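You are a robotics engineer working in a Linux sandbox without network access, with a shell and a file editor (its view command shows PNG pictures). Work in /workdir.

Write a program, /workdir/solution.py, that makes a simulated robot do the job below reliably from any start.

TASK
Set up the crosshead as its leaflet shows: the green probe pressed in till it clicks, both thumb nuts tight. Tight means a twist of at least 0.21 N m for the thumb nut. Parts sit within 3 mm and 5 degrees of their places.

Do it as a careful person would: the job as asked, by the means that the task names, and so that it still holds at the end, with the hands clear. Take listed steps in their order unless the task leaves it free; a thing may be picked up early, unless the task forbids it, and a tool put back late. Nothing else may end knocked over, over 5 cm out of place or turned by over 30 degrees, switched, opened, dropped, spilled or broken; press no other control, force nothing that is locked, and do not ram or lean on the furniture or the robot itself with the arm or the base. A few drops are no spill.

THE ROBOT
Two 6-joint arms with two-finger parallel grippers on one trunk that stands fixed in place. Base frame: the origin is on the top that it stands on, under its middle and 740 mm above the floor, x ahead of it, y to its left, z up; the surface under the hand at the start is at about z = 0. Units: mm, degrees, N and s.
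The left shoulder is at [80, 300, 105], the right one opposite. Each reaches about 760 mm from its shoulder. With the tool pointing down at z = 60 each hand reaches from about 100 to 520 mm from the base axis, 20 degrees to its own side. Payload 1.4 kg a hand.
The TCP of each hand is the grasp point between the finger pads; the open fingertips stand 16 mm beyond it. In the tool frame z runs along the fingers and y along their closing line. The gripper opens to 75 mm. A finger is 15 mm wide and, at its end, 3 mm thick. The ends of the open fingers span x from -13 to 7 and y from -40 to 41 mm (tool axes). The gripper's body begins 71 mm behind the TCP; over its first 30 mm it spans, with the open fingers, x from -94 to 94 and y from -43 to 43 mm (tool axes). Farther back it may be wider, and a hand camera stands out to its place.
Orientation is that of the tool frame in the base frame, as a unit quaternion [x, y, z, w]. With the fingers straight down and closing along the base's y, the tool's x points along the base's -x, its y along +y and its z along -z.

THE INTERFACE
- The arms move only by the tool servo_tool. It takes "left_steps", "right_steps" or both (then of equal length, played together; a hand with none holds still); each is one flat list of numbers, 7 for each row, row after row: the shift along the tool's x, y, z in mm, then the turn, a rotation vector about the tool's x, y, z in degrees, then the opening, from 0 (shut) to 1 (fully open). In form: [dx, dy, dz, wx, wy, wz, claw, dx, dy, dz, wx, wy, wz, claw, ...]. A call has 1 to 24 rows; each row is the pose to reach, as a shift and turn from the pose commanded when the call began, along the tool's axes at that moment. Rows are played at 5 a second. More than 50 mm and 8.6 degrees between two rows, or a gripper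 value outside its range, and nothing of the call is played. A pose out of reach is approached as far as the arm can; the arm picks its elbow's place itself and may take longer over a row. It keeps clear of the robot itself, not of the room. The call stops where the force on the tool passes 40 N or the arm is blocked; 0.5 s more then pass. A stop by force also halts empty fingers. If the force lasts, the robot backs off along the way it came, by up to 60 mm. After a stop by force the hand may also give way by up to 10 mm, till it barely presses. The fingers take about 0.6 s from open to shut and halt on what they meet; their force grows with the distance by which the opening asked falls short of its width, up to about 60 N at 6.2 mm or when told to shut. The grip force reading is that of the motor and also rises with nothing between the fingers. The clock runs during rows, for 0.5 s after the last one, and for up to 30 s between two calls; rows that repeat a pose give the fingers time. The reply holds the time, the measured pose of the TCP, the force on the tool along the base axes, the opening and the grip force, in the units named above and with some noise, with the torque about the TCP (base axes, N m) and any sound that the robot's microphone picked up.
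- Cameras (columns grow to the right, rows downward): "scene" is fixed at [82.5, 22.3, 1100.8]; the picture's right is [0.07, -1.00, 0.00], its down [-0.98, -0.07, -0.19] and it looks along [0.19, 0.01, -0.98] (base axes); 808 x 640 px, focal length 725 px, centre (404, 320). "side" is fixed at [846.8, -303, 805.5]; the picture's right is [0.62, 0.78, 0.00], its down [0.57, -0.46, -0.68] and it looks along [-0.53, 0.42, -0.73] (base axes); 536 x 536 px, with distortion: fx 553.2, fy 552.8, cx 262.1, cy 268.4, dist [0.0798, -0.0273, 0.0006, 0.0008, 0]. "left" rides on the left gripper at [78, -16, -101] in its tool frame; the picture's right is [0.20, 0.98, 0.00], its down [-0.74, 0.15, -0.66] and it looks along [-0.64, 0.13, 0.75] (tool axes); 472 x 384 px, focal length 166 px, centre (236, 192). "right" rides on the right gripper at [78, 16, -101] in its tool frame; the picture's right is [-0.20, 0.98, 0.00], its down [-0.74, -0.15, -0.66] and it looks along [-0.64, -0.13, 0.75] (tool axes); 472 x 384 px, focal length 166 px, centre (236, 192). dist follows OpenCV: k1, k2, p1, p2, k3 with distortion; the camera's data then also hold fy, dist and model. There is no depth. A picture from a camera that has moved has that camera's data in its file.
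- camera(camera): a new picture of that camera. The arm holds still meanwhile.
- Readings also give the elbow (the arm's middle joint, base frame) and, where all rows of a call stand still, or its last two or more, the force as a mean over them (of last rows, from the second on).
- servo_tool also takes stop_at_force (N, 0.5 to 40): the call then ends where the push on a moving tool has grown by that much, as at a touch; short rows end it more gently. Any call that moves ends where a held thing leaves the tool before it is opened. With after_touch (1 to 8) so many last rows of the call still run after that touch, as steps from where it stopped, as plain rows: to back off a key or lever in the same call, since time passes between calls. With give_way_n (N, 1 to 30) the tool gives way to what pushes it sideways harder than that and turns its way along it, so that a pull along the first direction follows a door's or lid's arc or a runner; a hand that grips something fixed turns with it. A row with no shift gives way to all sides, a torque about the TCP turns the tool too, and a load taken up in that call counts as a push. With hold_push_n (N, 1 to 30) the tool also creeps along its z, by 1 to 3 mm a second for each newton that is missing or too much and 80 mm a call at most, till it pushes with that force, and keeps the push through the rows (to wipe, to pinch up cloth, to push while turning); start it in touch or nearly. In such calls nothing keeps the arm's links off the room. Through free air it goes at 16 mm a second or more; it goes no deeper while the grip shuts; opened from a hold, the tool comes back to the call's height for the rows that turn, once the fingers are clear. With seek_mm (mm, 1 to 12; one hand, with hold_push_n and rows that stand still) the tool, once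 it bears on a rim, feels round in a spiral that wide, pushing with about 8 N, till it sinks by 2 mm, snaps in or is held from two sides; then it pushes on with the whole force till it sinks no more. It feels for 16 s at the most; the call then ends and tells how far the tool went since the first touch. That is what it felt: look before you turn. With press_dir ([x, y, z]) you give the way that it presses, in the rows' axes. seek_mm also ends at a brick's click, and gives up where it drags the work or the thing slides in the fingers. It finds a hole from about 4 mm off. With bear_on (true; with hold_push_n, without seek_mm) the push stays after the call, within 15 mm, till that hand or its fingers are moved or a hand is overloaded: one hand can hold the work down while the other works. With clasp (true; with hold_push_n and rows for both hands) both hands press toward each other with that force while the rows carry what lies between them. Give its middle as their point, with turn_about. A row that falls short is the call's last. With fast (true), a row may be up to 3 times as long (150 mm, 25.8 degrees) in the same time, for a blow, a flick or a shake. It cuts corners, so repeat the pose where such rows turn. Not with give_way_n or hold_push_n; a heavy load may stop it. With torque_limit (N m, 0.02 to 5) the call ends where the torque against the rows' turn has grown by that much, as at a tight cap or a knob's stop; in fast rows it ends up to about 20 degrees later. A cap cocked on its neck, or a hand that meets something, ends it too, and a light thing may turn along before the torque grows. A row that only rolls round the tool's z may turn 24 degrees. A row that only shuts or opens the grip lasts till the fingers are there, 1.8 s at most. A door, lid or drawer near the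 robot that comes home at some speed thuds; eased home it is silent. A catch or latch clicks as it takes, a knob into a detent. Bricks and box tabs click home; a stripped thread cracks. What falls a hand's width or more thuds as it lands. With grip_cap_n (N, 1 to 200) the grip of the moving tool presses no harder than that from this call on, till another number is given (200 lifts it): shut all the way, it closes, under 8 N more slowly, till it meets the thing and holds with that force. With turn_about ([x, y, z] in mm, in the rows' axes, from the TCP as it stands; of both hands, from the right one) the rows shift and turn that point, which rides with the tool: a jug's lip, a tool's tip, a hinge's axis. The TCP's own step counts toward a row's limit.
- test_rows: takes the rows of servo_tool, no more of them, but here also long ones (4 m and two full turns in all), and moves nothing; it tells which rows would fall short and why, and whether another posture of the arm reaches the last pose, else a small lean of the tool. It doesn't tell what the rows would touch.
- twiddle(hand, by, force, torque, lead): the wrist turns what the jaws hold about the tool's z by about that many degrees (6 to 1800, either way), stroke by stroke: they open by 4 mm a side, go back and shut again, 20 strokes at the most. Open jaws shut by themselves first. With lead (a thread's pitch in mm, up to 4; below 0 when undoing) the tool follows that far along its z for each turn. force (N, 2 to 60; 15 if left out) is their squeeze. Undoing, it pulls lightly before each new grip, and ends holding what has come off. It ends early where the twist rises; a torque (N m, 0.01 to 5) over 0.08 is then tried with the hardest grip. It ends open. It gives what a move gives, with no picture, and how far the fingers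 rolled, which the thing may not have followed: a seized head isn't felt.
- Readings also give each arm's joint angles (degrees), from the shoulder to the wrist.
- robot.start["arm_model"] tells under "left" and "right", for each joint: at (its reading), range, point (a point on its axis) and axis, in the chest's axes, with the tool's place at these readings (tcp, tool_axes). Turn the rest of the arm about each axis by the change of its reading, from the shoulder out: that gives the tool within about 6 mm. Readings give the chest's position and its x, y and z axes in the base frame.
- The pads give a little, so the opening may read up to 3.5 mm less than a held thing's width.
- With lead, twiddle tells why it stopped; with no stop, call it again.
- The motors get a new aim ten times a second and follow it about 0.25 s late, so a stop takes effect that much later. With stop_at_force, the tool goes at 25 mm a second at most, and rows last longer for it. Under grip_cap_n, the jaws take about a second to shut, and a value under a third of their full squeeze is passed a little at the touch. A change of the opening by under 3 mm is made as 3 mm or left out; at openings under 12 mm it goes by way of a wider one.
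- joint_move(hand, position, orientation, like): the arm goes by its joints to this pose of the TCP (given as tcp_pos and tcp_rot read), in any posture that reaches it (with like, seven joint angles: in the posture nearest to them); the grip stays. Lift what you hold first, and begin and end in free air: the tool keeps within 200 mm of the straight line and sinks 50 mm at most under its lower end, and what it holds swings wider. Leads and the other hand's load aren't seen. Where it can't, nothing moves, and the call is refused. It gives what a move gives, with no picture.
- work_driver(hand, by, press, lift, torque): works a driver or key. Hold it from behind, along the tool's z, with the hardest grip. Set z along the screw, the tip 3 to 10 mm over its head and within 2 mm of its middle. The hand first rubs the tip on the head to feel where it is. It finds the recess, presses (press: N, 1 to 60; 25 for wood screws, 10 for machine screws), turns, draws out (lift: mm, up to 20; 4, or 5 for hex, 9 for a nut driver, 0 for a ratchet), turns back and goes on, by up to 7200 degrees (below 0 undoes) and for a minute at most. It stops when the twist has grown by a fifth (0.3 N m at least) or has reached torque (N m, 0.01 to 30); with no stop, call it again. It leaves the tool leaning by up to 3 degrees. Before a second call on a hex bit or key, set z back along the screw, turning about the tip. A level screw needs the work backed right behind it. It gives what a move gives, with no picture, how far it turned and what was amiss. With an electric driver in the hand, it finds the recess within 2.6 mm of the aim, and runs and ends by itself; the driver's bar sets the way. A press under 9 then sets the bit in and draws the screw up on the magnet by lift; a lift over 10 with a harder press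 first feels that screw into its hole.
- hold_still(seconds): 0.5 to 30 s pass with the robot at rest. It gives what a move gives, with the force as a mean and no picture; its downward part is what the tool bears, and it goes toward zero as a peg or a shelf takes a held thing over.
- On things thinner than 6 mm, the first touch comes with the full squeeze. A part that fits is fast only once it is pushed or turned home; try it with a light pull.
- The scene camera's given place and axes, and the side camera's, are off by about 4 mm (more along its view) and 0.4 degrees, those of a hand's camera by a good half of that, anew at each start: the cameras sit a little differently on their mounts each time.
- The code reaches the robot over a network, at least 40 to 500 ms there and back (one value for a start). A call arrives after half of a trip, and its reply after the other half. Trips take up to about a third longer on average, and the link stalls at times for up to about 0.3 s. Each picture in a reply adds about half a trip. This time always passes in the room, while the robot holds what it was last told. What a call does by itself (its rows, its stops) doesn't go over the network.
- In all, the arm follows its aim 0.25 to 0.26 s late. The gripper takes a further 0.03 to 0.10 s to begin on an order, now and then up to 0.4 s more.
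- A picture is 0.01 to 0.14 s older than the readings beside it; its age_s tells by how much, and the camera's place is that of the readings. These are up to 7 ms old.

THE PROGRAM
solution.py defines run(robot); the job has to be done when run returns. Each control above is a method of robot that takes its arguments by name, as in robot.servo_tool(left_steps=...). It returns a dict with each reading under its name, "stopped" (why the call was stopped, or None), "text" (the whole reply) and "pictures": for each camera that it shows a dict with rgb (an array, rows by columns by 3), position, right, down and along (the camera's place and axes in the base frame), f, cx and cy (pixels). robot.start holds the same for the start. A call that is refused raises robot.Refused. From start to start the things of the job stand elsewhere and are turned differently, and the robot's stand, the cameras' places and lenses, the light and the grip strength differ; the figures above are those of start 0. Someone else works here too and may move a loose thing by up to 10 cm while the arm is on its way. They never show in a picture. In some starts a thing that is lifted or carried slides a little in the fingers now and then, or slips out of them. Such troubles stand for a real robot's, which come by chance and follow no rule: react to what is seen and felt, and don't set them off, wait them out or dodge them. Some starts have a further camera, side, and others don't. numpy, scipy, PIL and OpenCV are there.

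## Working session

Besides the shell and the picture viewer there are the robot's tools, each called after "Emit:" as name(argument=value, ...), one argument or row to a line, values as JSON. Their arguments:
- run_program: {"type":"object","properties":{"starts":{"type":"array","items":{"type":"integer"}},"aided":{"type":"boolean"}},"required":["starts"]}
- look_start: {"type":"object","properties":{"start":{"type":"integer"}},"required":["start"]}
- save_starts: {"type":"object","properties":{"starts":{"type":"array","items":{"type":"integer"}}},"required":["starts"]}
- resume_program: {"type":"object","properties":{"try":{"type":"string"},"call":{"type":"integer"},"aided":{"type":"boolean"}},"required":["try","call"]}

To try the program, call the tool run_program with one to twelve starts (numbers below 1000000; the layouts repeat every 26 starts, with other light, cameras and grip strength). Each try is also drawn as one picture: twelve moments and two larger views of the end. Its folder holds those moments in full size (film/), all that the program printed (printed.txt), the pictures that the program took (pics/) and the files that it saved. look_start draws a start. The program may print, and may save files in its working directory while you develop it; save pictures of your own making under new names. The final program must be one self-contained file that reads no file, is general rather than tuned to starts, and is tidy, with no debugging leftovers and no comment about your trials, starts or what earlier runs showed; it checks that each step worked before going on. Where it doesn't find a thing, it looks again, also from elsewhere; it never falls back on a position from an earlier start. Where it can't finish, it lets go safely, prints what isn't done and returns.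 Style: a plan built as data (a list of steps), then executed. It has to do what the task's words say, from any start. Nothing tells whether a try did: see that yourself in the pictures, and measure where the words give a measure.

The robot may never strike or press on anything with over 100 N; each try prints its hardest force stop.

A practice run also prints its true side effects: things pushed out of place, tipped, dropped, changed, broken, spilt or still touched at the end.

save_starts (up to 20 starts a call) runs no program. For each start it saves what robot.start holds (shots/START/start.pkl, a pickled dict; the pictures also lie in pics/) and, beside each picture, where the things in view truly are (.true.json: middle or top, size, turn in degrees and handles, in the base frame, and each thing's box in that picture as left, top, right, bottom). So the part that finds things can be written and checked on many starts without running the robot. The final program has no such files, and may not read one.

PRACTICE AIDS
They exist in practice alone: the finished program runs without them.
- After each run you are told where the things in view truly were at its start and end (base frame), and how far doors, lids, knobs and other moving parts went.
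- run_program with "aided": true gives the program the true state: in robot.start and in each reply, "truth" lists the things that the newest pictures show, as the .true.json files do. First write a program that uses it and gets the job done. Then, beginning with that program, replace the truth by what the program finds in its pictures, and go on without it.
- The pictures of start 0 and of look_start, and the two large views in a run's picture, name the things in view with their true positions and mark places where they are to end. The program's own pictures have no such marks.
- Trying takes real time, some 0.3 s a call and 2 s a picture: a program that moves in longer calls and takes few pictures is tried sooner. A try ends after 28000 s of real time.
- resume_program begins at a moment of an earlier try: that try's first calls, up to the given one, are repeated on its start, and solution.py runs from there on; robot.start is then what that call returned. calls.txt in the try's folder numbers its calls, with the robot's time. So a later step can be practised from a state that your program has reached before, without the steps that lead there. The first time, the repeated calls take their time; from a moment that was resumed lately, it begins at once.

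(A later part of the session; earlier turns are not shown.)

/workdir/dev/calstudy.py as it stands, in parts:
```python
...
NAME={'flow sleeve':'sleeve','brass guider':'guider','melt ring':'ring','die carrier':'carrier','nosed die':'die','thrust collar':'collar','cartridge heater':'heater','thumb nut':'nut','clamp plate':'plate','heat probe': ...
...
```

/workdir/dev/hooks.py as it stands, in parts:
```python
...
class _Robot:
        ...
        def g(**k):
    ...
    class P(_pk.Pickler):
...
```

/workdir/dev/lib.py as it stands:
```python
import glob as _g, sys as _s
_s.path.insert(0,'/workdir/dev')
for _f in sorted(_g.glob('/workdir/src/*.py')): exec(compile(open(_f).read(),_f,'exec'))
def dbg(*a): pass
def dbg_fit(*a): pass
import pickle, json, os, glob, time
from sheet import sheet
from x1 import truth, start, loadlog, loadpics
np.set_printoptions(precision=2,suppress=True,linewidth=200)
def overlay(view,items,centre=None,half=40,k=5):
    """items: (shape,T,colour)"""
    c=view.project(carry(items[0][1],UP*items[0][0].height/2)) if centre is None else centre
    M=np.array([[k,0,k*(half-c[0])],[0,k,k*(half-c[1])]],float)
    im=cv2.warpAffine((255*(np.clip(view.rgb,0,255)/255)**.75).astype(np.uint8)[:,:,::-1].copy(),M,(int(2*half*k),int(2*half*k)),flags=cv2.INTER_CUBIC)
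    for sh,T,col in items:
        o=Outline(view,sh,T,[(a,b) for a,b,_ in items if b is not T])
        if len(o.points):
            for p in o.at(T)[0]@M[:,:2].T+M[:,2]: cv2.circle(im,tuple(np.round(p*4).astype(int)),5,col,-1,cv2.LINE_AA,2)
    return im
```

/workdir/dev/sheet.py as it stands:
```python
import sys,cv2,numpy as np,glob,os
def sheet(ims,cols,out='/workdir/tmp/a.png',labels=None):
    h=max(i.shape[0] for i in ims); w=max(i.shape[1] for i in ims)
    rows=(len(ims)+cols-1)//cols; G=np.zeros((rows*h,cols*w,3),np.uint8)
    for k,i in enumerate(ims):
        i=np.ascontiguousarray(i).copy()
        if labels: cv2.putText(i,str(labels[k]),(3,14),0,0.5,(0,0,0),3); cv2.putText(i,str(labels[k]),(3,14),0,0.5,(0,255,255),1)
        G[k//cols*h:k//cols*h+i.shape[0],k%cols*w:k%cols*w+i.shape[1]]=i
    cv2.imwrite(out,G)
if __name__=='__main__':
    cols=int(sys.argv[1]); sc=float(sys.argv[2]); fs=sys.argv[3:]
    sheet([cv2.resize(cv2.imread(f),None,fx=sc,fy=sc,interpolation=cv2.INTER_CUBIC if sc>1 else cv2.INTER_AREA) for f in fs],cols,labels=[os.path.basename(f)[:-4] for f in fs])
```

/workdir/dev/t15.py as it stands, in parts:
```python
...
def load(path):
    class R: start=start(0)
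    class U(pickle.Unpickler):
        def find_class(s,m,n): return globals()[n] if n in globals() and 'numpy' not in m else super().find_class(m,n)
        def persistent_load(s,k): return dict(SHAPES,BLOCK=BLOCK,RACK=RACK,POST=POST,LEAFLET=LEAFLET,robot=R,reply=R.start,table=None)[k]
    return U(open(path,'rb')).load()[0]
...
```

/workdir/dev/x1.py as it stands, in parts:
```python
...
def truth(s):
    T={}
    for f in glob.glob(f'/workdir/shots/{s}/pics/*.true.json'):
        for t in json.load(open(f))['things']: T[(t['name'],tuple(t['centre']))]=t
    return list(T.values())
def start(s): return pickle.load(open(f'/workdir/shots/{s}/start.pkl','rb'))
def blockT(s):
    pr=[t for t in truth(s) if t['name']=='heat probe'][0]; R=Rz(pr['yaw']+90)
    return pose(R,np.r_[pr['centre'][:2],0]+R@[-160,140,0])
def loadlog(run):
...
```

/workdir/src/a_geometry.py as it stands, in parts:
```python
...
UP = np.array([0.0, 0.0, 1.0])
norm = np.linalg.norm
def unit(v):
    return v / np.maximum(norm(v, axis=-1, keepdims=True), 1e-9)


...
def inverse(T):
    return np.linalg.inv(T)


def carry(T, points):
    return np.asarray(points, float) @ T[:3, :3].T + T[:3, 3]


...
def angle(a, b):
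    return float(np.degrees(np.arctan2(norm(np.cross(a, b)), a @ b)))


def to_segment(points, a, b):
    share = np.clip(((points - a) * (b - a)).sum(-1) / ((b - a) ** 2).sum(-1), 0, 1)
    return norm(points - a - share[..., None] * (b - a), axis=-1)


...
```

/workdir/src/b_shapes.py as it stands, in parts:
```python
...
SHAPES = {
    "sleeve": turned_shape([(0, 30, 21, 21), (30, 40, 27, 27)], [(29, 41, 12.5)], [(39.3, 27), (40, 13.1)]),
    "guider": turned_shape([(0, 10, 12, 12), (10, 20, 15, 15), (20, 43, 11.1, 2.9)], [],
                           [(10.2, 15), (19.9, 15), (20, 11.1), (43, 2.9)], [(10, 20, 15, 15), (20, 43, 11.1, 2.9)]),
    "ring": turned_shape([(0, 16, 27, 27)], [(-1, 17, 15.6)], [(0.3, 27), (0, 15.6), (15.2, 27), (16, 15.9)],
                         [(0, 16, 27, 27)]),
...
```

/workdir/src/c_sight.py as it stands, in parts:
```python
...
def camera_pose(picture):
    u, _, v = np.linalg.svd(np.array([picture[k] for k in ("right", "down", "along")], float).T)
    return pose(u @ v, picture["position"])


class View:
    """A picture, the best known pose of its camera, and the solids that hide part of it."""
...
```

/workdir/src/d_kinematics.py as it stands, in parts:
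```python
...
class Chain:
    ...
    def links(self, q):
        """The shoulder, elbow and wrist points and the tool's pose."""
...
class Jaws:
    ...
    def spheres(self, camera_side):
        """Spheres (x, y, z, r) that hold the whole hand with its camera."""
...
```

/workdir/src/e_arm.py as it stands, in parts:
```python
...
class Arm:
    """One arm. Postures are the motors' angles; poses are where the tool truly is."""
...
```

```bash
cd /workdir/dev; cat > t16.py <<'E'
from lib import *
from calstudy import NAME
import sys
for s in (0,26,52,78,5,31,57,18,44,70):
    S=start(s); P=S['pictures']['scene']; tr=truth(s)
    print(s,list(S['pictures']),np.array(P['position']),P['f'],np.array(P['along']),sorted([(t['name'][:9],*[int(x) for x in t['centre'][:2]]) for t in tr if t['name'] in('flow sleeve','heat probe','clamp plate')]),[t['name'] for t in tr if t['tilt']>10])
E
python t16.py
```

```text
0 ['scene', 'right', 'left', 'side'] [  82.5   22.3 1100.8] 725.3 [ 0.19  0.01 -0.98] [('clamp pla', 245, -90), ('flow slee', 339, 306), ('heat prob', 470, -5)] []
26 ['scene', 'right', 'left', 'side'] [  65.8 -134.  1074.4] 776.0 [ 0.25  0.22 -0.94] [('clamp pla', 245, -90), ('flow slee', 339, 306), ('heat prob', 470, -5)] []
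52 ['scene', 'right', 'left', 'side'] [ 100.7 -103.7 1088.6] 751.5 [ 0.22  0.18 -0.96] [('clamp pla', 245, -90), ('flow slee', 339, 306), ('heat prob', 470, -5)] []
78 ['scene', 'right', 'left', 'side'] [ 135.9 -103.2 1094.7] 795.1 [ 0.18  0.2  -0.96] [('clamp pla', 245, -90), ('flow slee', 339, 306), ('heat prob', 470, -5)] []
5 ['scene', 'right', 'left', 'side'] [ 155.5  288.9 1512.4] 879.2 [ 0.11 -0.04 -0.99] [('clamp pla', 211, 345), ('flow slee', 579, 511), ('heat prob', 329, 18)] []
31 ['scene', 'right', 'left', 'side'] [ 113.7  364.9 1497.7] 879.2 [ 0.15 -0.09 -0.98] [('clamp pla', 211, 345), ('flow slee', 579, 511), ('heat prob', 329, 18)] []
57 ['scene', 'right', 'left', 'side'] [ 197.7  373.2 1150.3] 760.0 [ 0.15 -0.14 -0.98] [('clamp pla', 211, 345), ('flow slee', 579, 511), ('heat prob', 329, 18)] []
18 ['scene', 'right', 'left', 'side'] [ -10.3  179.1 1125.1] 852.2 [ 0.2  -0.24 -0.95] [('clamp pla', 160, -194), ('flow slee', 152, 72), ('heat prob', 470, -305)] ['cartridge heater']
44 ['scene', 'right', 'left', 'side'] [ 444.9  101.3 1527.6] 879.2 [-0.11 -0.16 -0.98] [('clamp pla', 160, -194), ('flow slee', 152, 72), ('heat prob', 470, -305)] ['cartridge heater']
70 ['scene', 'right', 'left', 'side'] [ 423.5  208.7 1509.1] 879.2 [-0.11 -0.22 -0.97] [('clamp pla', 160, -194), ('flow slee', 152, 72), ('heat prob', 470, -305)] ['cartridge heater']
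```

```bash
cd /workdir/dev; time python t5.py $(seq 0 103) 2>&1 | cut -c1-230
```

```text
0 | 2.7 1.7 | block 1.00(324,121,0) next 0.56 | rack 1.02(472,-99,0) next 1.00 | leaflet 1.00(582,115,0) next 0.79
1 | 2.3 1.6 | block 0.93(320,129,0) next 0.47 | rack 1.02(461,-93,4) next 1.00 | leaflet 0.78(573,171,0) next 0.73
3 | 3.0 2.4 | block 1.00(317,76,0) next 0.47 | rack 1.02(457,-140,176) next 0.89 | leaflet 1.04(581,67,0) next 0.91
8 | 2.4 1.7 | block  | rack 1.01(463,8,0) next 0.94 | leaflet 0.82(566,191,0) next 0.60
9 | 2.1 2.0 | block 0.75(339,129,0) next 0.58 | rack 1.01(479,-89,4) next 0.95 | leaflet 0.89(591,195,-3) next 0.62
11 | 2.5 1.8 | block 0.70(326,-172,90) next 0.48 | rack 0.87(489,-393,176) next 0.75 | leaflet 0.93(592,-145,0) next 0.87
12 | 2.3 1.7 | block 0.71(316,225,0) next 0.44 | rack 1.02(464,4,0) next 1.01 | leaflet 0.64(615,306,-23) next 0.58
13 | 1.7 0.9 | block 0.87(378,17,90) next 0.52 | rack 1.02(600,161,88) next 0.88 | leaflet 0.98(412,277,90) next 0.74
15 | 2.4 2.0 | block 0.83(317,133,0) next 0.46 | rack 1.02(462,-84,4) next 0.99 | leaflet 0.94(581,147,0) next 0.79
16 | 2.3 1.6 | block 0.92(325,129,0) next 0.47 | rack 1.02(467,-90,0) next 1.01 | leaflet 0.89(590,203,0) next 0.63
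17 | 2.3 2.0 | block 0.51(317,217,0) next 0.37 | rack 1.02(460,0,4) next 1.00 | leaflet 0.71(566,266,0) next 0.62
18 | 1.9 1.3 | block 1.01(317,-185,0) next 0.54 | rack 0.58(-71,-482,0) next 0.57 | leaflet 0.70(585,-59,-3) next 0.66
19 | 2.7 2.3 | block 0.44(324,221,0) | rack 1.01(468,4,176) next 0.91 | leaflet 0.66(560,282,-3) next 0.61
22 | 2.3 1.6 | block 0.83(333,125,0) next 0.49 | rack 1.01(474,-95,0) next 0.88 | leaflet 0.89(597,115,0) next 0.66
23 | 2.0 1.5 | block  | rack 1.01(474,0,0) next 0.97 | leaflet 0.76(559,251,9) next 0.65
24 | 2.7 2.3 | block 0.63(313,220,0) | rack 1.01(453,4,0) next 1.01 | leaflet 0.69(531,620,93) next 0.61
25 | 2.0 1.7 | block  | rack 1.01(449,12,0) next 0.94 | leaflet 0.85(575,298,0) next 0.82
26 | 2.2 1.5 | block 0.68(325,125,0) next 0.45 | rack 1.01(474,-89,0) next 1.00 | leaflet 1.09(589,131,0) next 0.73
27 | 2.0 1.1 | block 0.91(325,113,0) next 0.52 | rack 1.02(469,-101,0) next 0.91 | leaflet 0.80(583,151,0) next 0.75
28 | 2.3 1.8 | block 0.39(321,117,0) next 0.29 | rack 1.01(466,-99,4) next 1.01 | leaflet 0.99(583,123,0) next 0.68
29 | 2.9 2.0 | block 0.98(324,69,0) next 0.55 | rack 1.01(468,-150,0) next 0.97 | leaflet 0.94(590,59,0) next 0.84
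32 | 2.1 1.2 | block  | rack 0.75(-217,-154,44) next 0.74 | leaflet 1.08(570,-19,42) next 0.89
34 | 2.3 2.1 | block  | rack 1.01(469,3,0) next 0.99 | leaflet 0.65(574,187,0) next 0.57
35 | 2.4 1.7 | block 0.85(324,129,0) next 0.51 | rack 1.02(473,-85,0) next 1.01 | leaflet 0.86(568,195,-3) next 0.64
37 | 2.8 2.0 | block 0.48(338,-167,0) next 0.28 | rack 0.69(479,-450,176) next 0.65 | leaflet 1.03(600,-133,0) next 0.95
38 | 2.5 2.5 | block 0.75(335,220,0) next 0.48 | rack 1.01(476,5,4) next 1.01 | leaflet 0.71(562,16,87) next 0.63
39 | 1.6 1.0 | block 0.77(383,29,90) next 0.47 | rack 1.02(601,177,88) next 0.96 | leaflet 0.87(412,294,90) next 0.70
41 | 2.5 2.0 | block 1.01(320,125,0) next 0.51 | rack 1.02(469,-94,0) next 1.00 | leaflet 0.79(591,146,0) next 0.67
42 | 2.7 2.3 | block 0.68(316,129,0) next 0.49 | rack 1.02(455,-89,4) next 1.00 | leaflet 0.85(573,195,0) next 0.66
45 | 1.4 1.1 | block 0.46(316,212,0) next 0.35 | rack 0.98(426,0,176) next 0.91 | leaflet 0.59(515,75,84) next 0.51
48 | 2.8 1.4 | block 0.90(309,117,0) next 0.47 | rack 1.02(454,-105,0) next 1.00 | leaflet 0.86(565,107,0) next 0.65
49 | 1.9 1.3 | block  | rack 1.01(474,8,0) next 0.94 | leaflet 0.70(567,250,9) next 0.70
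50 | 2.6 2.3 | block 0.39(324,225,0) next 0.31 | rack 1.02(467,5,176) next 0.94 | leaflet 0.67(549,617,96) next 0.63
51 | 2.4 1.5 | block  | rack 1.01(449,-4,0) next 0.89 | leaflet 0.76(574,300,0) next 0.66
52 | 2.3 1.6 | block 0.86(321,133,0) next 0.44 | rack 1.02(472,-89,0) next 1.01 | leaflet 1.08(581,139,0) next 0.94
53 | 2.4 1.5 | block 0.86(325,129,0) next 0.45 | rack 1.02(467,-89,0) next 0.88 | leaflet 0.79(581,155,-3) next 0.77
54 | 2.3 2.1 | block 0.72(324,121,0) next 0.55 | rack 1.02(467,-94,4) next 1.00 | leaflet 1.09(589,123,0) next 0.75
56 | 2.1 1.7 | block 1.03(321,-173,0) next 0.61 | rack 0.66(-50,-466,0) next 0.66 | leaflet 0.80(584,-54,-12) next 0.69
60 | 2.3 1.6 | block  | rack 1.01(468,5,0) next 0.94 | leaflet 0.79(574,189,0) next 0.58
61 | 2.5 1.7 | block 0.92(325,113,0) next 0.48 | rack 1.02(471,-103,4) next 1.00 | leaflet 0.75(576,179,-3) next 0.67
63 | 2.2 1.5 | block 0.93(329,-180,0) next 0.62 | rack 0.59(-141,116,104) next 0.58 | leaflet 1.08(590,-146,0) next 0.97
64 | 2.4 1.8 | block 0.74(324,225,0) next 0.39 | rack 1.02(465,5,4) next 1.00 | leaflet 0.57(588,219,0) next 0.57
65 | 1.7 1.1 | block 0.84(386,23,90) next 0.48 | rack 1.02(604,171,88) next 1.00 | leaflet 0.98(420,285,90) next 0.75
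67 | 1.9 1.8 | block 0.76(313,113,0) next 0.56 | rack 1.02(457,-104,176) next 0.91 | leaflet 1.09(580,123,0) next 0.97
68 | 2.4 2.0 | block 0.60(325,129,0) next 0.41 | rack 1.01(467,-84,176) next 0.97 | leaflet 0.91(590,211,0) next 0.66
69 | 2.4 2.6 | block 0.64(334,220,0) next 0.35 | rack 1.02(485,0,0) next 1.00 | leaflet 0.99(583,251,0) next 0.78
71 | 2.3 1.8 | block  | rack 1.01(464,12,0) next 0.96 | leaflet 0.82(553,282,-3) next 0.59
72 | 1.7 1.0 | block 0.89(350,-175,45) next 0.44 | rack 1.02(608,-232,44) next 0.94 | leaflet 1.06(459,-33,44) next 0.85
74 | 2.9 2.1 | block 0.93(328,124,0) next 0.61 | rack 1.02(477,-95,176) next 0.95 | leaflet 0.90(599,114,0) next 0.69
75 | 2.6 1.7 | block  | rack 1.02(465,-3,0) next 0.96 | leaflet 1.03(553,257,9) next 0.90
76 | 2.1 1.8 | block  | rack 1.01(456,10,0) next 1.01 | leaflet 0.97(557,355,-5) next 0.93
77 | 2.4 2.1 | block  | rack 1.02(464,2,0) next 0.95 | leaflet 0.79(581,291,0) next 0.75
78 | 1.9 1.4 | block  | rack 1.02(473,-94,0) next 0.94 | leaflet 1.08(581,131,0) next 1.07
79 | 2.2 1.6 | block 0.97(329,125,0) next 0.52 | rack 1.02(468,-90,0) next 1.00 | leaflet 0.77(580,154,-3) next 0.74
80 | 1.9 1.6 | block 0.71(325,117,0) next 0.39 | rack 1.02(466,-100,0) next 0.89 | leaflet 1.05(582,115,0) next 0.59
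81 | 2.2 1.4 | block 0.97(328,69,0) next 0.47 | rack 1.01(472,-139,176) next 0.91 | leaflet 1.08(586,67,3) next 0.98
86 | 2.2 2.2 | block  | rack 1.01(468,11,0) next 0.97 | leaflet 0.69(566,191,0) next 0.59
87 | 2.4 1.8 | block 0.70(316,132,0) next 0.45 | rack 1.02(464,-90,0) next 1.00 | leaflet 0.74(558,138,0) next 0.69
89 | 2.2 1.4 | block 1.00(325,-176,0) next 0.64 | rack 0.65(-138,184,72) next 0.65 | leaflet 1.06(589,-147,-3) next 0.87
90 | 2.2 1.9 | block 0.61(316,229,0) next 0.53 | rack 1.02(462,9,0) next 1.00 | leaflet 0.70(575,219,0) next 0.64
91 | 1.5 0.8 | block 0.77(370,27,90) next 0.47 | rack 1.02(585,170,88) next 0.99 | leaflet 0.97(396,295,90) next 0.82
92 | 2.1 1.4 | block  | rack 0.68(281,-668,48) next 0.68 | leaflet 1.07(487,53,42) next 0.90
93 | 2.0 2.6 | block 0.66(325,117,0) next 0.43 | rack 1.02(472,-100,0) next 0.98 | leaflet 0.75(582,176,-9) next 0.74
94 | 2.2 1.4 | block 0.88(321,113,0) next 0.53 | rack 1.02(467,-99,0) next 1.00 | leaflet 0.87(581,187,0) next 0.59
95 | 2.2 2.2 | block 0.71(322,224,0) next 0.40 | rack 1.02(464,5,0) next 0.91 | leaflet 0.97(569,258,0) next 0.89
96 | 1.7 1.3 | block 0.94(325,-161,0) next 0.54 | rack 0.60(-143,-344,108) next 0.60 | leaflet 0.62(590,-137,0) next 0.60
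97 | 2.2 1.7 | block  | rack 1.01(463,1,0) next 0.94 | leaflet 0.70(545,273,-3) next 0.64
100 | 2.5 2.1 | block 0.92(325,129,0) next 0.49 | rack 1.02(473,-95,0) next 1.00 | leaflet 0.84(590,115,0) next 0.69
101 | 2.4 1.3 | block 0.65(327,225,175) next 0.36 | rack 1.01(468,5,0) next 0.99 | leaflet 0.67(712,553,-66) next 0.63
102 | 2.4 2.1 | block  | rack 1.01(464,0,0) next 0.94 | leaflet 0.81(554,548,6) next 0.71
103 | 2.1 1.4 | block  | rack 1.01(473,0,0) next 0.95 | leaflet 0.80(591,296,0) next 0.64
('carrier', 'carrier') 74 0.38/90(0.5) 0.48/51(0.7) 0.52/75(0.7) 0.56/35(0.8) 0.68/57(0.8) 0.70/24(0.8) med 1.08
('carrier', 'none') 520 0.88/9(0.6) 0.76/9(0.8) 0.56/60(0.5) 0.54/86(0.5) 0.53/97(0.4) med 0.30
('carrier', 'sleeve') 17 0.88/35(0.6) 0.84/45(0.6) 0.74/42(0.6) 0.59/87(0.6) 0.57/94(0.5) med 0.37
('collar', 'collar') 187 0.51/78(1.0) 0.74/75(0.8) 0.75/9(1.0) 0.79/25(1.0) 0.93/9(1.0) 0.94/35(1.0) med 1.03
('collar', 'heater') 140 0.67/1(0.5) 0.64/88(0.5) 0.64/72(0.4) 0.64/62(0.5) 0.64/24(0.4) med 0.41
('collar', 'none') 200 0.67/89(0.4) 0.66/55(0.7) 0.64/36(0.5) 0.60/97(0.5) 0.60/10(0.4) med 0.35
('die', 'collar') 2 0.73/45(0.5) 0.38/46(0.2) med 0.73
('die', 'die') 83 0.50/25(0.4) 0.64/50(0.4) 0.73/43(0.5) 0.85/95(0.9) 0.92/84(0.9) 0.96/5(0.8) med 1.04
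('die', 'sleeve') 23 0.61/28(0.5) 0.48/50(0.4) 0.47/83(0.3) 0.47/61(0.3) 0.44/95(0.4) med 0.37
('guider', 'guider') 84 0.48/45(0.8) 0.61/62(0.8) 0.67/8(0.9) 0.74/20(0.8) 0.77/6(0.9) 0.78/9(0.6) med 1.06
('heater', 'die') 3 0.64/103(0.4) 0.59/25(0.4) 0.58/31(0.3) med 0.59
('heater', 'heater') 372 0.43/18(0.2) 0.63/42(0.4) 0.63/44(0.4) 0.64/87(0.3) 0.67/26(0.4) 0.68/60(0.5) med 1.01
('heater', 'none') 338 0.94/95(0.7) 0.93/80(0.6) 0.93/13(0.7) 0.89/81(0.6) 0.88/99(0.6) med 0.64
('heater_L', 'none') 22 0.85/45(0.7) 0.48/94(0.4) 0.47/45(0.5) 0.45/51(0.4) 0.42/64(0.4) med 0.35
('nut', 'guider') 30 0.61/87(0.7) 0.54/4(0.8) 0.51/103(0.7) 0.51/51(0.7) 0.51/39(0.8) med 0.47
('nut', 'nut') 191 0.50/92(0.5) 0.53/4(0.7) 0.55/97(0.6) 0.61/38(0.9) 0.64/46(0.7) 0.67/18(0.6) med 1.01
('plate', 'plate') 96 0.39/40(0.3) 0.59/17(0.8) 0.65/62(0.6) 0.73/72(0.3) 0.73/83(0.8) 0.83/36(0.9) med 1.03
('probe', 'none') 2 0.76/45(0.4) 0.69/67(0.4) med 0.76
('probe', 'probe') 84 0.48/43(1.0) 0.49/94(0.3) 0.51/58(0.5) 0.55/90(0.5) 0.57/93(0.5) 0.58/9(0.4) med 0.85
('ring', 'ring') 80 0.32/6(0.3) 0.33/15(0.3) 0.39/74(0.5) 0.46/66(0.5) 0.47/19(0.6) 0.47/64(0.3) med 0.97
('sleeve', 'carrier') 45 0.73/102(0.7) 0.72/44(0.6) 0.72/11(0.8) 0.71/56(0.6) 0.70/86(0.7) med 0.52
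('sleeve', 'none') 461 0.76/31(0.6) 0.74/76(0.6) 0.73/44(0.6) 0.72/95(0.5) 0.70/101(0.5) med 0.33
('sleeve', 'sleeve') 96 0.71/22(0.7) 0.75/100(0.5) 0.76/45(0.8) 0.83/77(1.0) 0.90/84(0.9) 0.91/23(0.9) med 1.06
real	6m50.943s
user	9m0.634s
sys	0m7.305s
```

```bash
cd /workdir/dev; cat > t17.py <<'E'
from lib import *
from calstudy import NAME
import sys
def covered(S):
    out=[]
    for h in ('left','right'):
        class R: start=S
        a=Arm(R,h); out.append(a.spheres(a.q,75)); sh,el,wr,_=a.chain.links(a.q); out.append([(*(sh+u*(el-sh)),48) for u in np.linspace(0,1,6)])
    return np.vstack(out)
rows={}
for s in range(0,104):
    S=start(s); P=S['pictures']['scene']; v=View(P,camera_pose(P)); cov=covered(S)
    for t in json.load(open(f'/workdir/shots/{s}/pics/000_scene.true.json'))['things']:
        if t['name'] in NAME:
            c=np.array(t['centre'],float)
            if to_segment(cov[:,:3],c,v.T[:3,3]).__sub__(cov[:,3]).min()<25: continue
            b=t['box']; u=np.array([b[0]+b[2],b[1]+b[3]])/2; k=v.focal[0]/norm(c-v.T[:3,3]); h=30*k
            M=np.array([[24/h,0,24-24/h*u[0]],[0,24/h,24-24/h*u[1]]])
            rows.setdefault(NAME[t['name']],[]).append(cv2.warpAffine(np.asarray(P['rgb'],np.uint8)[:,:,::-1].copy(),M,(48,48),flags=cv2.INTER_CUBIC))
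out=[]
for k in ('sleeve','guider','ring','carrier','die','heater','probe','collar','nut'):
    r=rows[k]; r=sorted(r,key=lambda im:im[16:32,16:32].mean()); idx=np.linspace(0,len(r)-1,52).astype(int)
    out+= [np.hstack([r[i] for i in idx[:26]]),np.hstack([r[i] for i in idx[26:]])]
cv2.imwrite('/workdir/tmp/a.png',cv2.resize(np.vstack(out),None,fx=1.25,fy=1.25,interpolation=cv2.INTER_CUBIC))
E
python t17.py
```

```text
Traceback (most recent call last):
  File "/workdir/dev/t17.py", line 17, in <module>
    b=t['box']; u=np.array([b[0]+b[2],b[1]+b[3]])/2; k=v.focal[0]/norm(c-v.T[:3,3]); h=30*k
      ~^^^^^^^
KeyError: 'box'
```

View /workdir/tmp/a.png

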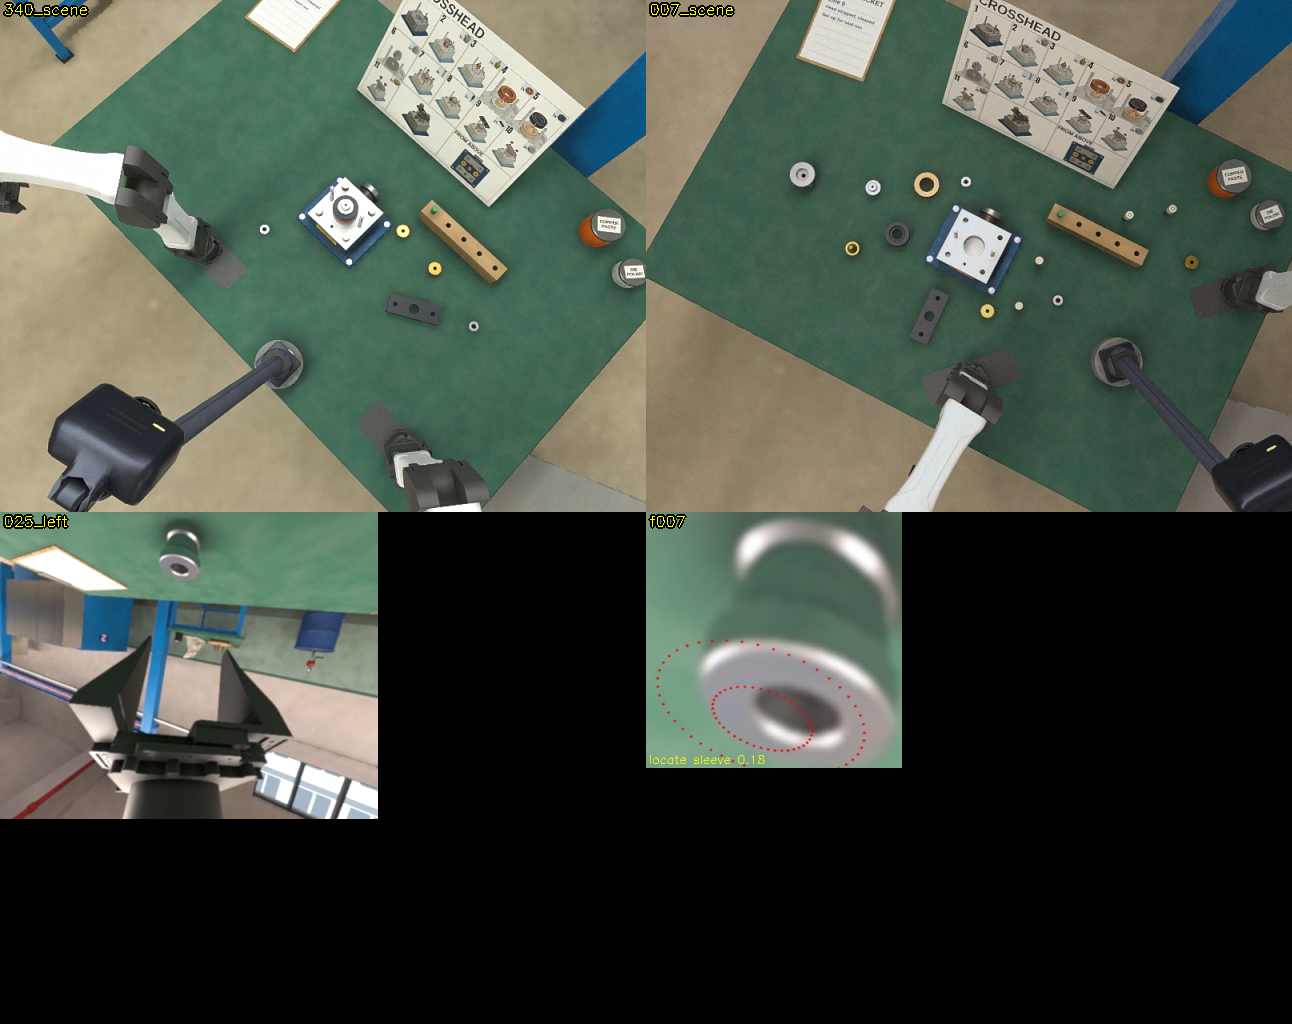

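```bash
cd /workdir/dev; python -c "
import json; print(json.load(open('/workdir/shots/0/pics/000_scene.true.json'))['things'][0])"; sed -i "s/b=t\['box'\]/b=[x for k,x in t.items() if 'box' in k or 'pix' in k][0]/" t17.py; python t17.py && echo ok
```

```text
{'name': 'flow sleeve', 'centre': [339.0, 306.0, 20.0], 'size': [54.0, 54.0, 40.0], 'yaw': -126.0, 'tilt': 0, 'foot_top_z': [0.0, 40.0], 'box': [215, 258, 252, 294]}Traceback (most recent call last):
  File "/workdir/dev/t17.py", line 17, in <module>
    b=[x for k,x in t.items() if 'box' in k or 'pix' in k][0]; u=np.array([b[0]+b[2],b[1]+b[3]])/2; k=v.focal[0]/norm(c-v.T[:3,3]); h=30*k
      ~~~~~~~~~~~~~~~~~~~~~~~~~~~~~~~~~~~~~~~~~~~~~~~~~~~~^^^
IndexError: list index out of range
```

```bash
cd /workdir/dev; sed -i "s/b=\[x for k,x in t.items() if 'box' in k or 'pix' in k\]\[0\]/b=t['box']/; s/if t\['name'\] in NAME:/if t['name'] in NAME and 'box' in t:/" t17.py; python t17.py && echo ok
```

```text
ok
```

View /workdir/tmp/a.png

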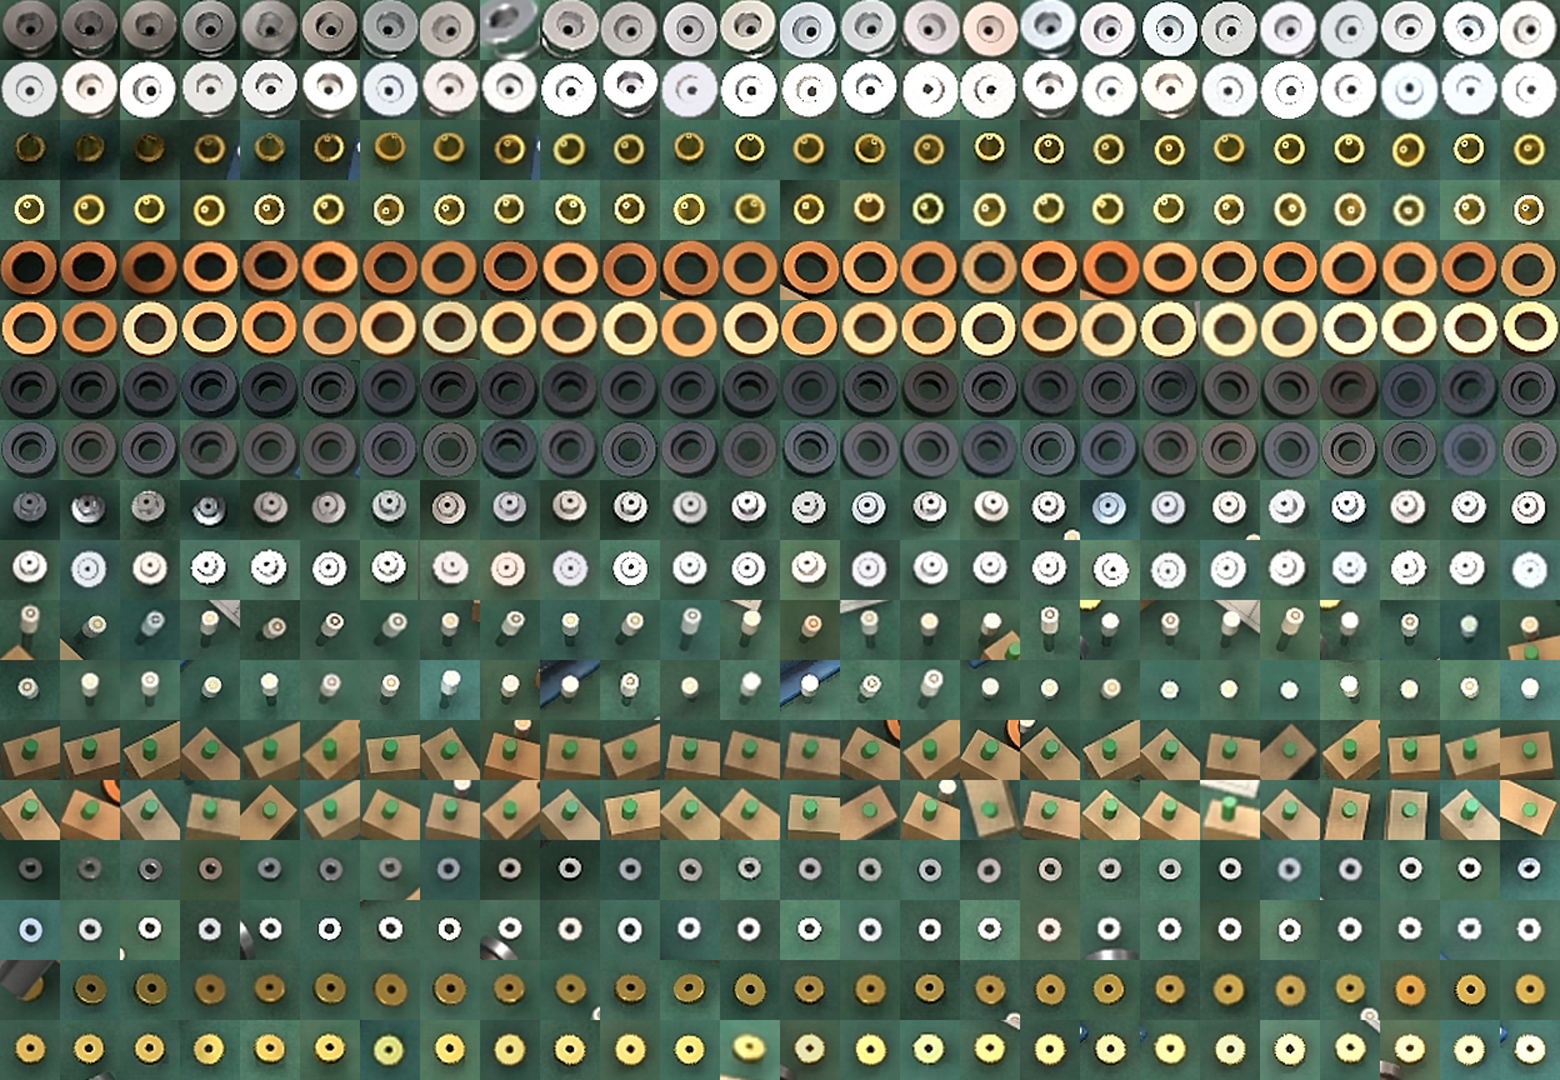

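```bash
cd /workdir/dev; cat > t18.py <<'E'
from lib import *
from calstudy import NAME
from x1 import blockT
import sys
res={}
for run in sorted(glob.glob('/workdir/runs/'+sys.argv[1]+'*')):
    s=int(run.split('start')[1]); F=pickle.load(open(run+'/fits.pkl','rb')); B=blockT(s%26); blk=None
    for f in F:
        if f['tag']=='locate block': blk=f; continue
        w=f['tag'].split(); kind=w[1]
        if blk is None or blk['call']!=f['call'] or w[0]=='slid' or f['truth'] is None: continue
        c=carry(B@inverse(blk['T'])@f['T'],SHAPES[kind].middle)
        tr=[t for t in f['truth'] if NAME.get(t['name'])==kind]
        if not tr: continue
        t=min(tr,key=lambda t:norm(c-t['centre'])); e=c-t['centre']
        if norm(e)>15: continue
        tool=B@inverse(blk['T'])@f['tool']; y=unit(tool[:3,1]*(1,1,0)); x=np.cross(y,UP)
        first=not any(g['tag']==f['tag'] and f['call']-12<g['call']<f['call']-2 for g in F)
        res.setdefault((w[0]+('' if first or w[0]!='grip' else '2'),kind),[]).append((e@x,e@y,e[2],s,angle(tool[:3,2],-UP)))
for k in sorted(res):
    a=np.array(res[k]); print(k,len(a),'mean',a[:,:3].mean(0),'sd',a[:,:3].std(0),' '.join('%.1f/%.1f@%d'%(r[0],r[2],r[4]) for r in a[:8]) if k[0]=='grip' else '')
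E
python t18.py 026
```

```text
('locate', 'nut') 5 mean [-14.3    0.92  -2.  ] sd [0.15 1.32 0.82] 
```

```bash
cd /workdir/dev; sed -i 's/R@\[-160,140,0\]/R@[-145,130,0]/' x1.py; python t18.py 02[56]
```

```text
Traceback (most recent call last):
  File "/workdir/dev/t18.py", line 11, in <module>
    if blk is None or blk['call']!=f['call'] or w[0]=='slid' or f['truth'] is None: continue
                                                                ~^^^^^^^^^
KeyError: 'truth'
```

```bash
cd /workdir/dev; python t18.py 026
```

```text
('grip', 'carrier') 4 mean [ 1.54  0.33 -0.76] sd [0.42 0.43 0.56] 1.7/-0.1@14 1.7/-0.7@10 0.8/-1.7@4 2.0/-0.5@14
('grip', 'collar') 5 mean [-0.01  0.2   0.89] sd [0.58 0.56 0.56] 0.7/0.6@30 -0.8/1.2@19 0.5/0.1@25 -0.4/1.7@29 0.0/0.8@35
('grip', 'die') 4 mean [0.68 0.49 0.33] sd [0.29 0.31 0.38] 0.5/0.5@9 1.0/-0.2@15 0.9/0.2@19 0.3/0.8@15
('grip', 'guider') 5 mean [ 2.37  0.32 -0.59] sd [1.37 0.45 0.27] 1.9/-0.8@9 1.9/-0.2@1 1.9/-0.5@9 1.2/-0.5@10 5.1/-1.0@29
('grip', 'heater') 14 mean [0.49 0.09 1.27] sd [0.73 0.39 0.46] 0.9/0.7@4 -0.3/0.6@55 0.8/1.5@29 1.5/1.0@29 0.3/1.8@50 0.3/1.0@34 -1.1/2.2@39 1.0/1.0@4
('grip', 'nut') 5 mean [ 1.99  0.16 -0.16] sd [0.37 0.34 0.55] 2.3/-0.9@15 1.6/0.2@24 2.5/-0.7@20 2.0/0.5@20 1.6/0.2@29
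('grip', 'plate') 3 mean [ 1.    0.21 -0.38] sd [0.31 0.37 0.32] 1.2/-0.2@19 1.2/-0.1@34 0.6/-0.8@33
('grip', 'probe') 3 mean [-1.03 -0.28  1.06] sd [0.7  0.45 0.22] -1.0/0.8@39 -0.2/1.0@39 -1.9/1.4@39
('grip', 'ring') 4 mean [ 0.63  0.42 -0.12] sd [0.36 0.31 0.26] 0.1/-0.2@8 1.0/-0.1@14 0.8/-0.4@9 0.6/0.3@14
('grip', 'sleeve') 5 mean [0.31 0.28 0.09] sd [0.71 0.47 0.7 ] 1.4/-1.3@9 -0.4/0.5@19 0.9/0.0@9 -0.3/0.6@13 0.0/0.6@9
('grip2', 'collar') 1 mean [ 0.49 -0.52 -0.42] sd [0. 0. 0.] 
('grip2', 'guider') 3 mean [ 2.82  0.06 -0.16] sd [1.16 0.84 0.47] 
('grip2', 'heater') 5 mean [0.51 0.34 0.64] sd [2.5  0.32 0.73] 
('grip2', 'nut') 10 mean [ 1.01  0.21 -0.  ] sd [0.63 0.61 0.01] 
('grip2', 'probe') 3 mean [ 1.69  0.17 -0.  ] sd [0.11 0.35 0.01] 
('locate', 'carrier') 4 mean [ 1.23  0.49 -1.82] sd [0.8  0.18 0.37] 
('locate', 'collar') 6 mean [ 0.1   0.01 -0.37] sd [0.48 0.24 0.49] 
('locate', 'die') 4 mean [0.03 0.17 0.86] sd [0.2  0.15 0.25] 
('locate', 'guider') 4 mean [ 1.44  0.68 -1.21] sd [0.31 0.15 0.73] 
('locate', 'heater') 16 mean [ 1.14 -0.09 -0.02] sd [1.22 0.54 0.69] 
('locate', 'nut') 10 mean [ 3.33  0.53 -2.21] sd [0.54 0.48 0.99] 
('locate', 'plate') 3 mean [ 0.8   0.23 -0.58] sd [0.42 0.61 0.25] 
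('locate', 'probe') 3 mean [ 0.73  0.06 -0.06] sd [0.45 0.33 0.26] 
('locate', 'ring') 4 mean [ 0.76  0.44 -0.43] sd [0.45 0.49 0.36] 
('locate', 'sleeve') 5 mean [ 0.1  -0.05  0.01] sd [0.27 0.15 0.74] 
```

```bash
cd /workdir/dev; cat fit2.py; sed -n 30,45p x1.py; cat zoom.py | head -30
```

```text
from zoom import *
import sys
def collect(runs,kind):
    out=[]
    for run in runs:
        R=sorted(glob.glob(f'/workdir/runs/{run}*'))[0]
        for f in pickle.load(open(R+'/fits.pkl','rb')):
            if f['tag'] in('locate '+kind,'grip '+kind) and f['agree']>0.55 and (f['tag'][0]=='g' or f['T'][2,3]<28):
                out.append((*picture(run,f['i']),run))
    return out
def fit(data,make,x0,sig,pivot_z,hide=lambda f:[],rounds=4):
    x=np.array(x0,float); poses=[f['T'] for f,v,r in data]; piv=pose(p=(0,0,pivot_z))
    spread=np.array([5,5,5,.5,.7,.01])
    for it in range(rounds):
        sh=make(x); H=np.diag(1/np.array(sig)**2.); g=(x-x0)/np.array(sig)**2.; tot=[]
        for k,(f,v,r) in enumerate(data):
            ft=fit_shape(v,sh,f['T'],spread,f['T']@piv,poses[k],hide(f),reaches=(2,1.5)); poses[k]=T=ft.T
            eye=carry(inverse(T),v.T[:3,3]); o=Outline(v,sh,T,hide(f)); P0=sh.edges(eye)[0]
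            idx=[np.argmin(norm(P0-p,axis=1)) for p in o.points]
            target,normal,w=o.measure(T,1.5); e=((o.at(T)[0]-target)*normal).sum(1); w=w/(1+(e/.4)**2)**2
            Jp=np.array([((o.at(T@piv@twist(d)@inverse(piv))[0]-target)*normal).sum(1)-e for d in .01*np.eye(6)]).T/.01
            Jx=[]
            for d in 1e-3*np.eye(len(x)):
                P=make(x+d).edges(eye)[0]
                Jx.append((((v.project(carry(T,P[idx]))-target)*normal).sum(1)-e)/1e-3 if len(P)==len(P0) else 0*e)
            Jx=np.array(Jx).T; A=np.linalg.inv(Jp.T@(w[:,None]*Jp)+np.diag(spread**-2.)); B=Jx.T@(w[:,None]*Jp)
            H+=Jx.T@(w[:,None]*Jx)-B@A@B.T; g+=Jx.T@(w*e)-B@A@(Jp.T@(w*e)+ft.shift/spread**2); tot.append(ft.agreement)
        x=x-np.linalg.solve(H,g); print(x,np.sqrt(np.diag(np.linalg.inv(H))),np.mean(tot))
    return make(x),poses
if __name__=='__main__':
  if sys.argv[1]=='heater':
    data=collect(['017','019','020','021'],'heater'); print(len(data))
    make=lambda x: turned_shape([(0,1,x[0],x[1]),(1,38,x[1],x[1]),(38,58,8,8)],[],[(0,x[0]),(x[2],x[3]),(x[4],x[5]),(58,x[6])],[(1.5,37,x[1],x[1]),(38.5,57,x[7],x[7])],1.5)
    sh,poses=fit(data,make,[3.6,4.7,38,7.9,57.6,7.8,4.3,8],[1,1,1,.3,1,.3,1,.05],48,rounds=6)
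  else:
    data=collect(['017'],'probe'); print(len(data))
    make=lambda x: turned_shape([(0,2,x[0],x[1]),(2,22,x[1],x[1]),(22,46,6.8,6.8)],[],[(0,x[0]),(x[2],x[3]),(x[4],x[5])],[(2.5,21,x[1],x[1]),(23,45,x[6],x[6])],1.5)
    sh,poses=fit(data,make,[1.2,2.3,22,6.8,45.8,6.8,7],[1,1,.3,.3,.3,.3,.1],34,lambda f:[(RACK,flat(*f['T'][:2,3]))] if f['tag'][0]=='l' else [],rounds=6)
  for (f,v,r),T in zip(data,poses): print(r,f['i'],f['tag'][:4],'elev %.0f'%(90-angle(v.T[:3,3]-T[:3,3],T[:3,2])),carry(inverse(f['T']),T[:3,3]),T[:3,3] if f['tag'][0]=='l' else '')
  pick=list(range(len(data)))[-4:]
  cv2.imwrite('/workdir/tmp/a.png',np.hstack([overlay(data[k][1],[(sh,poses[k],(0,0,255))],None,40,5) for k in pick]))
def loadpics(run):
    out=[]
    for f in sorted(glob.glob(f'{run}/pics/*[tde].json')):
        if 'true' in f: continue
        P=json.load(open(f)); P['rgb']=cv2.imread(f[:-4]+'png')[:,:,::-1].copy(); P['name']=f[:-5].split('_')[-1]; P['id']=os.path.basename(f)[:-5]; out.append(P)
    return out
def facing(P,p,half=45,px=300,T=None):
    T=camT(P) if T is None else T
    d=np.array(p)-T[:3,3]; d/=np.linalg.norm(d); r=np.cross(d,[0,0,1]); r/=np.linalg.norm(r); dn=np.cross(d,r)
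    g=(np.arange(px)-px/2+.5)*2*half/px
    return sample(P['rgb'][:,:,::-1].copy(),proj(P,p+g[None,:,None]*r+g[:,None,None]*dn,T))
"""zoom.py run i,i half kind : raw zoom round a fit's pose"""
from lib import *
import sys
from PIL import Image
_C={}
def picture(run,i):
    R=sorted(glob.glob(f'/workdir/runs/{run}*'))[0]
    if R not in _C: _C[R]=pickle.load(open(R+'/fits.pkl','rb')),[(j,json.load(open(j))) for j in sorted(glob.glob(R+'/pics/*.json')) if 'true' not in j]
    F,J=_C[R]; f=[x for x in F if x['i']==i][0]
    if 'given' in f: j,d=min(J,key=lambda jd:norm(np.array(jd[1]['position'])-f['given']))
    else:
        cams=[int(l.split()[0]) for l in open(R+'/calls.txt') if l.split()[-1]=='camera']; j,d=[x for x in J if '/000_' not in x[0]][sum(c<=f['call'] for c in cams)-1]
    v=View(dict(d,rgb=np.array(Image.open(j[:-5]+'.png').convert('RGB'))),f['cam'],[(Jaws(f['width']),f['tool'])] if f['tool'] is not None else [])
    return f,v
if __name__=='__main__':
    ims=[]; half=float(sys.argv[3]); sh=SHAPES.get(sys.argv[4],BLOCK)
    for i in map(int,sys.argv[2].split(',')):
        f,v=picture(sys.argv[1],i); c=v.project(carry(f['T'],UP*(float(sys.argv[5]) if len(sys.argv)>5 else sh.height/2)))
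        ims.append(np.vstack([overlay(v,[],c,half,200/half),overlay(v,[(sh,f['T'],(0,0,255))],c,half,200/half)]))
    cv2.imwrite('/workdir/tmp/a.png',np.hstack(ims))
```

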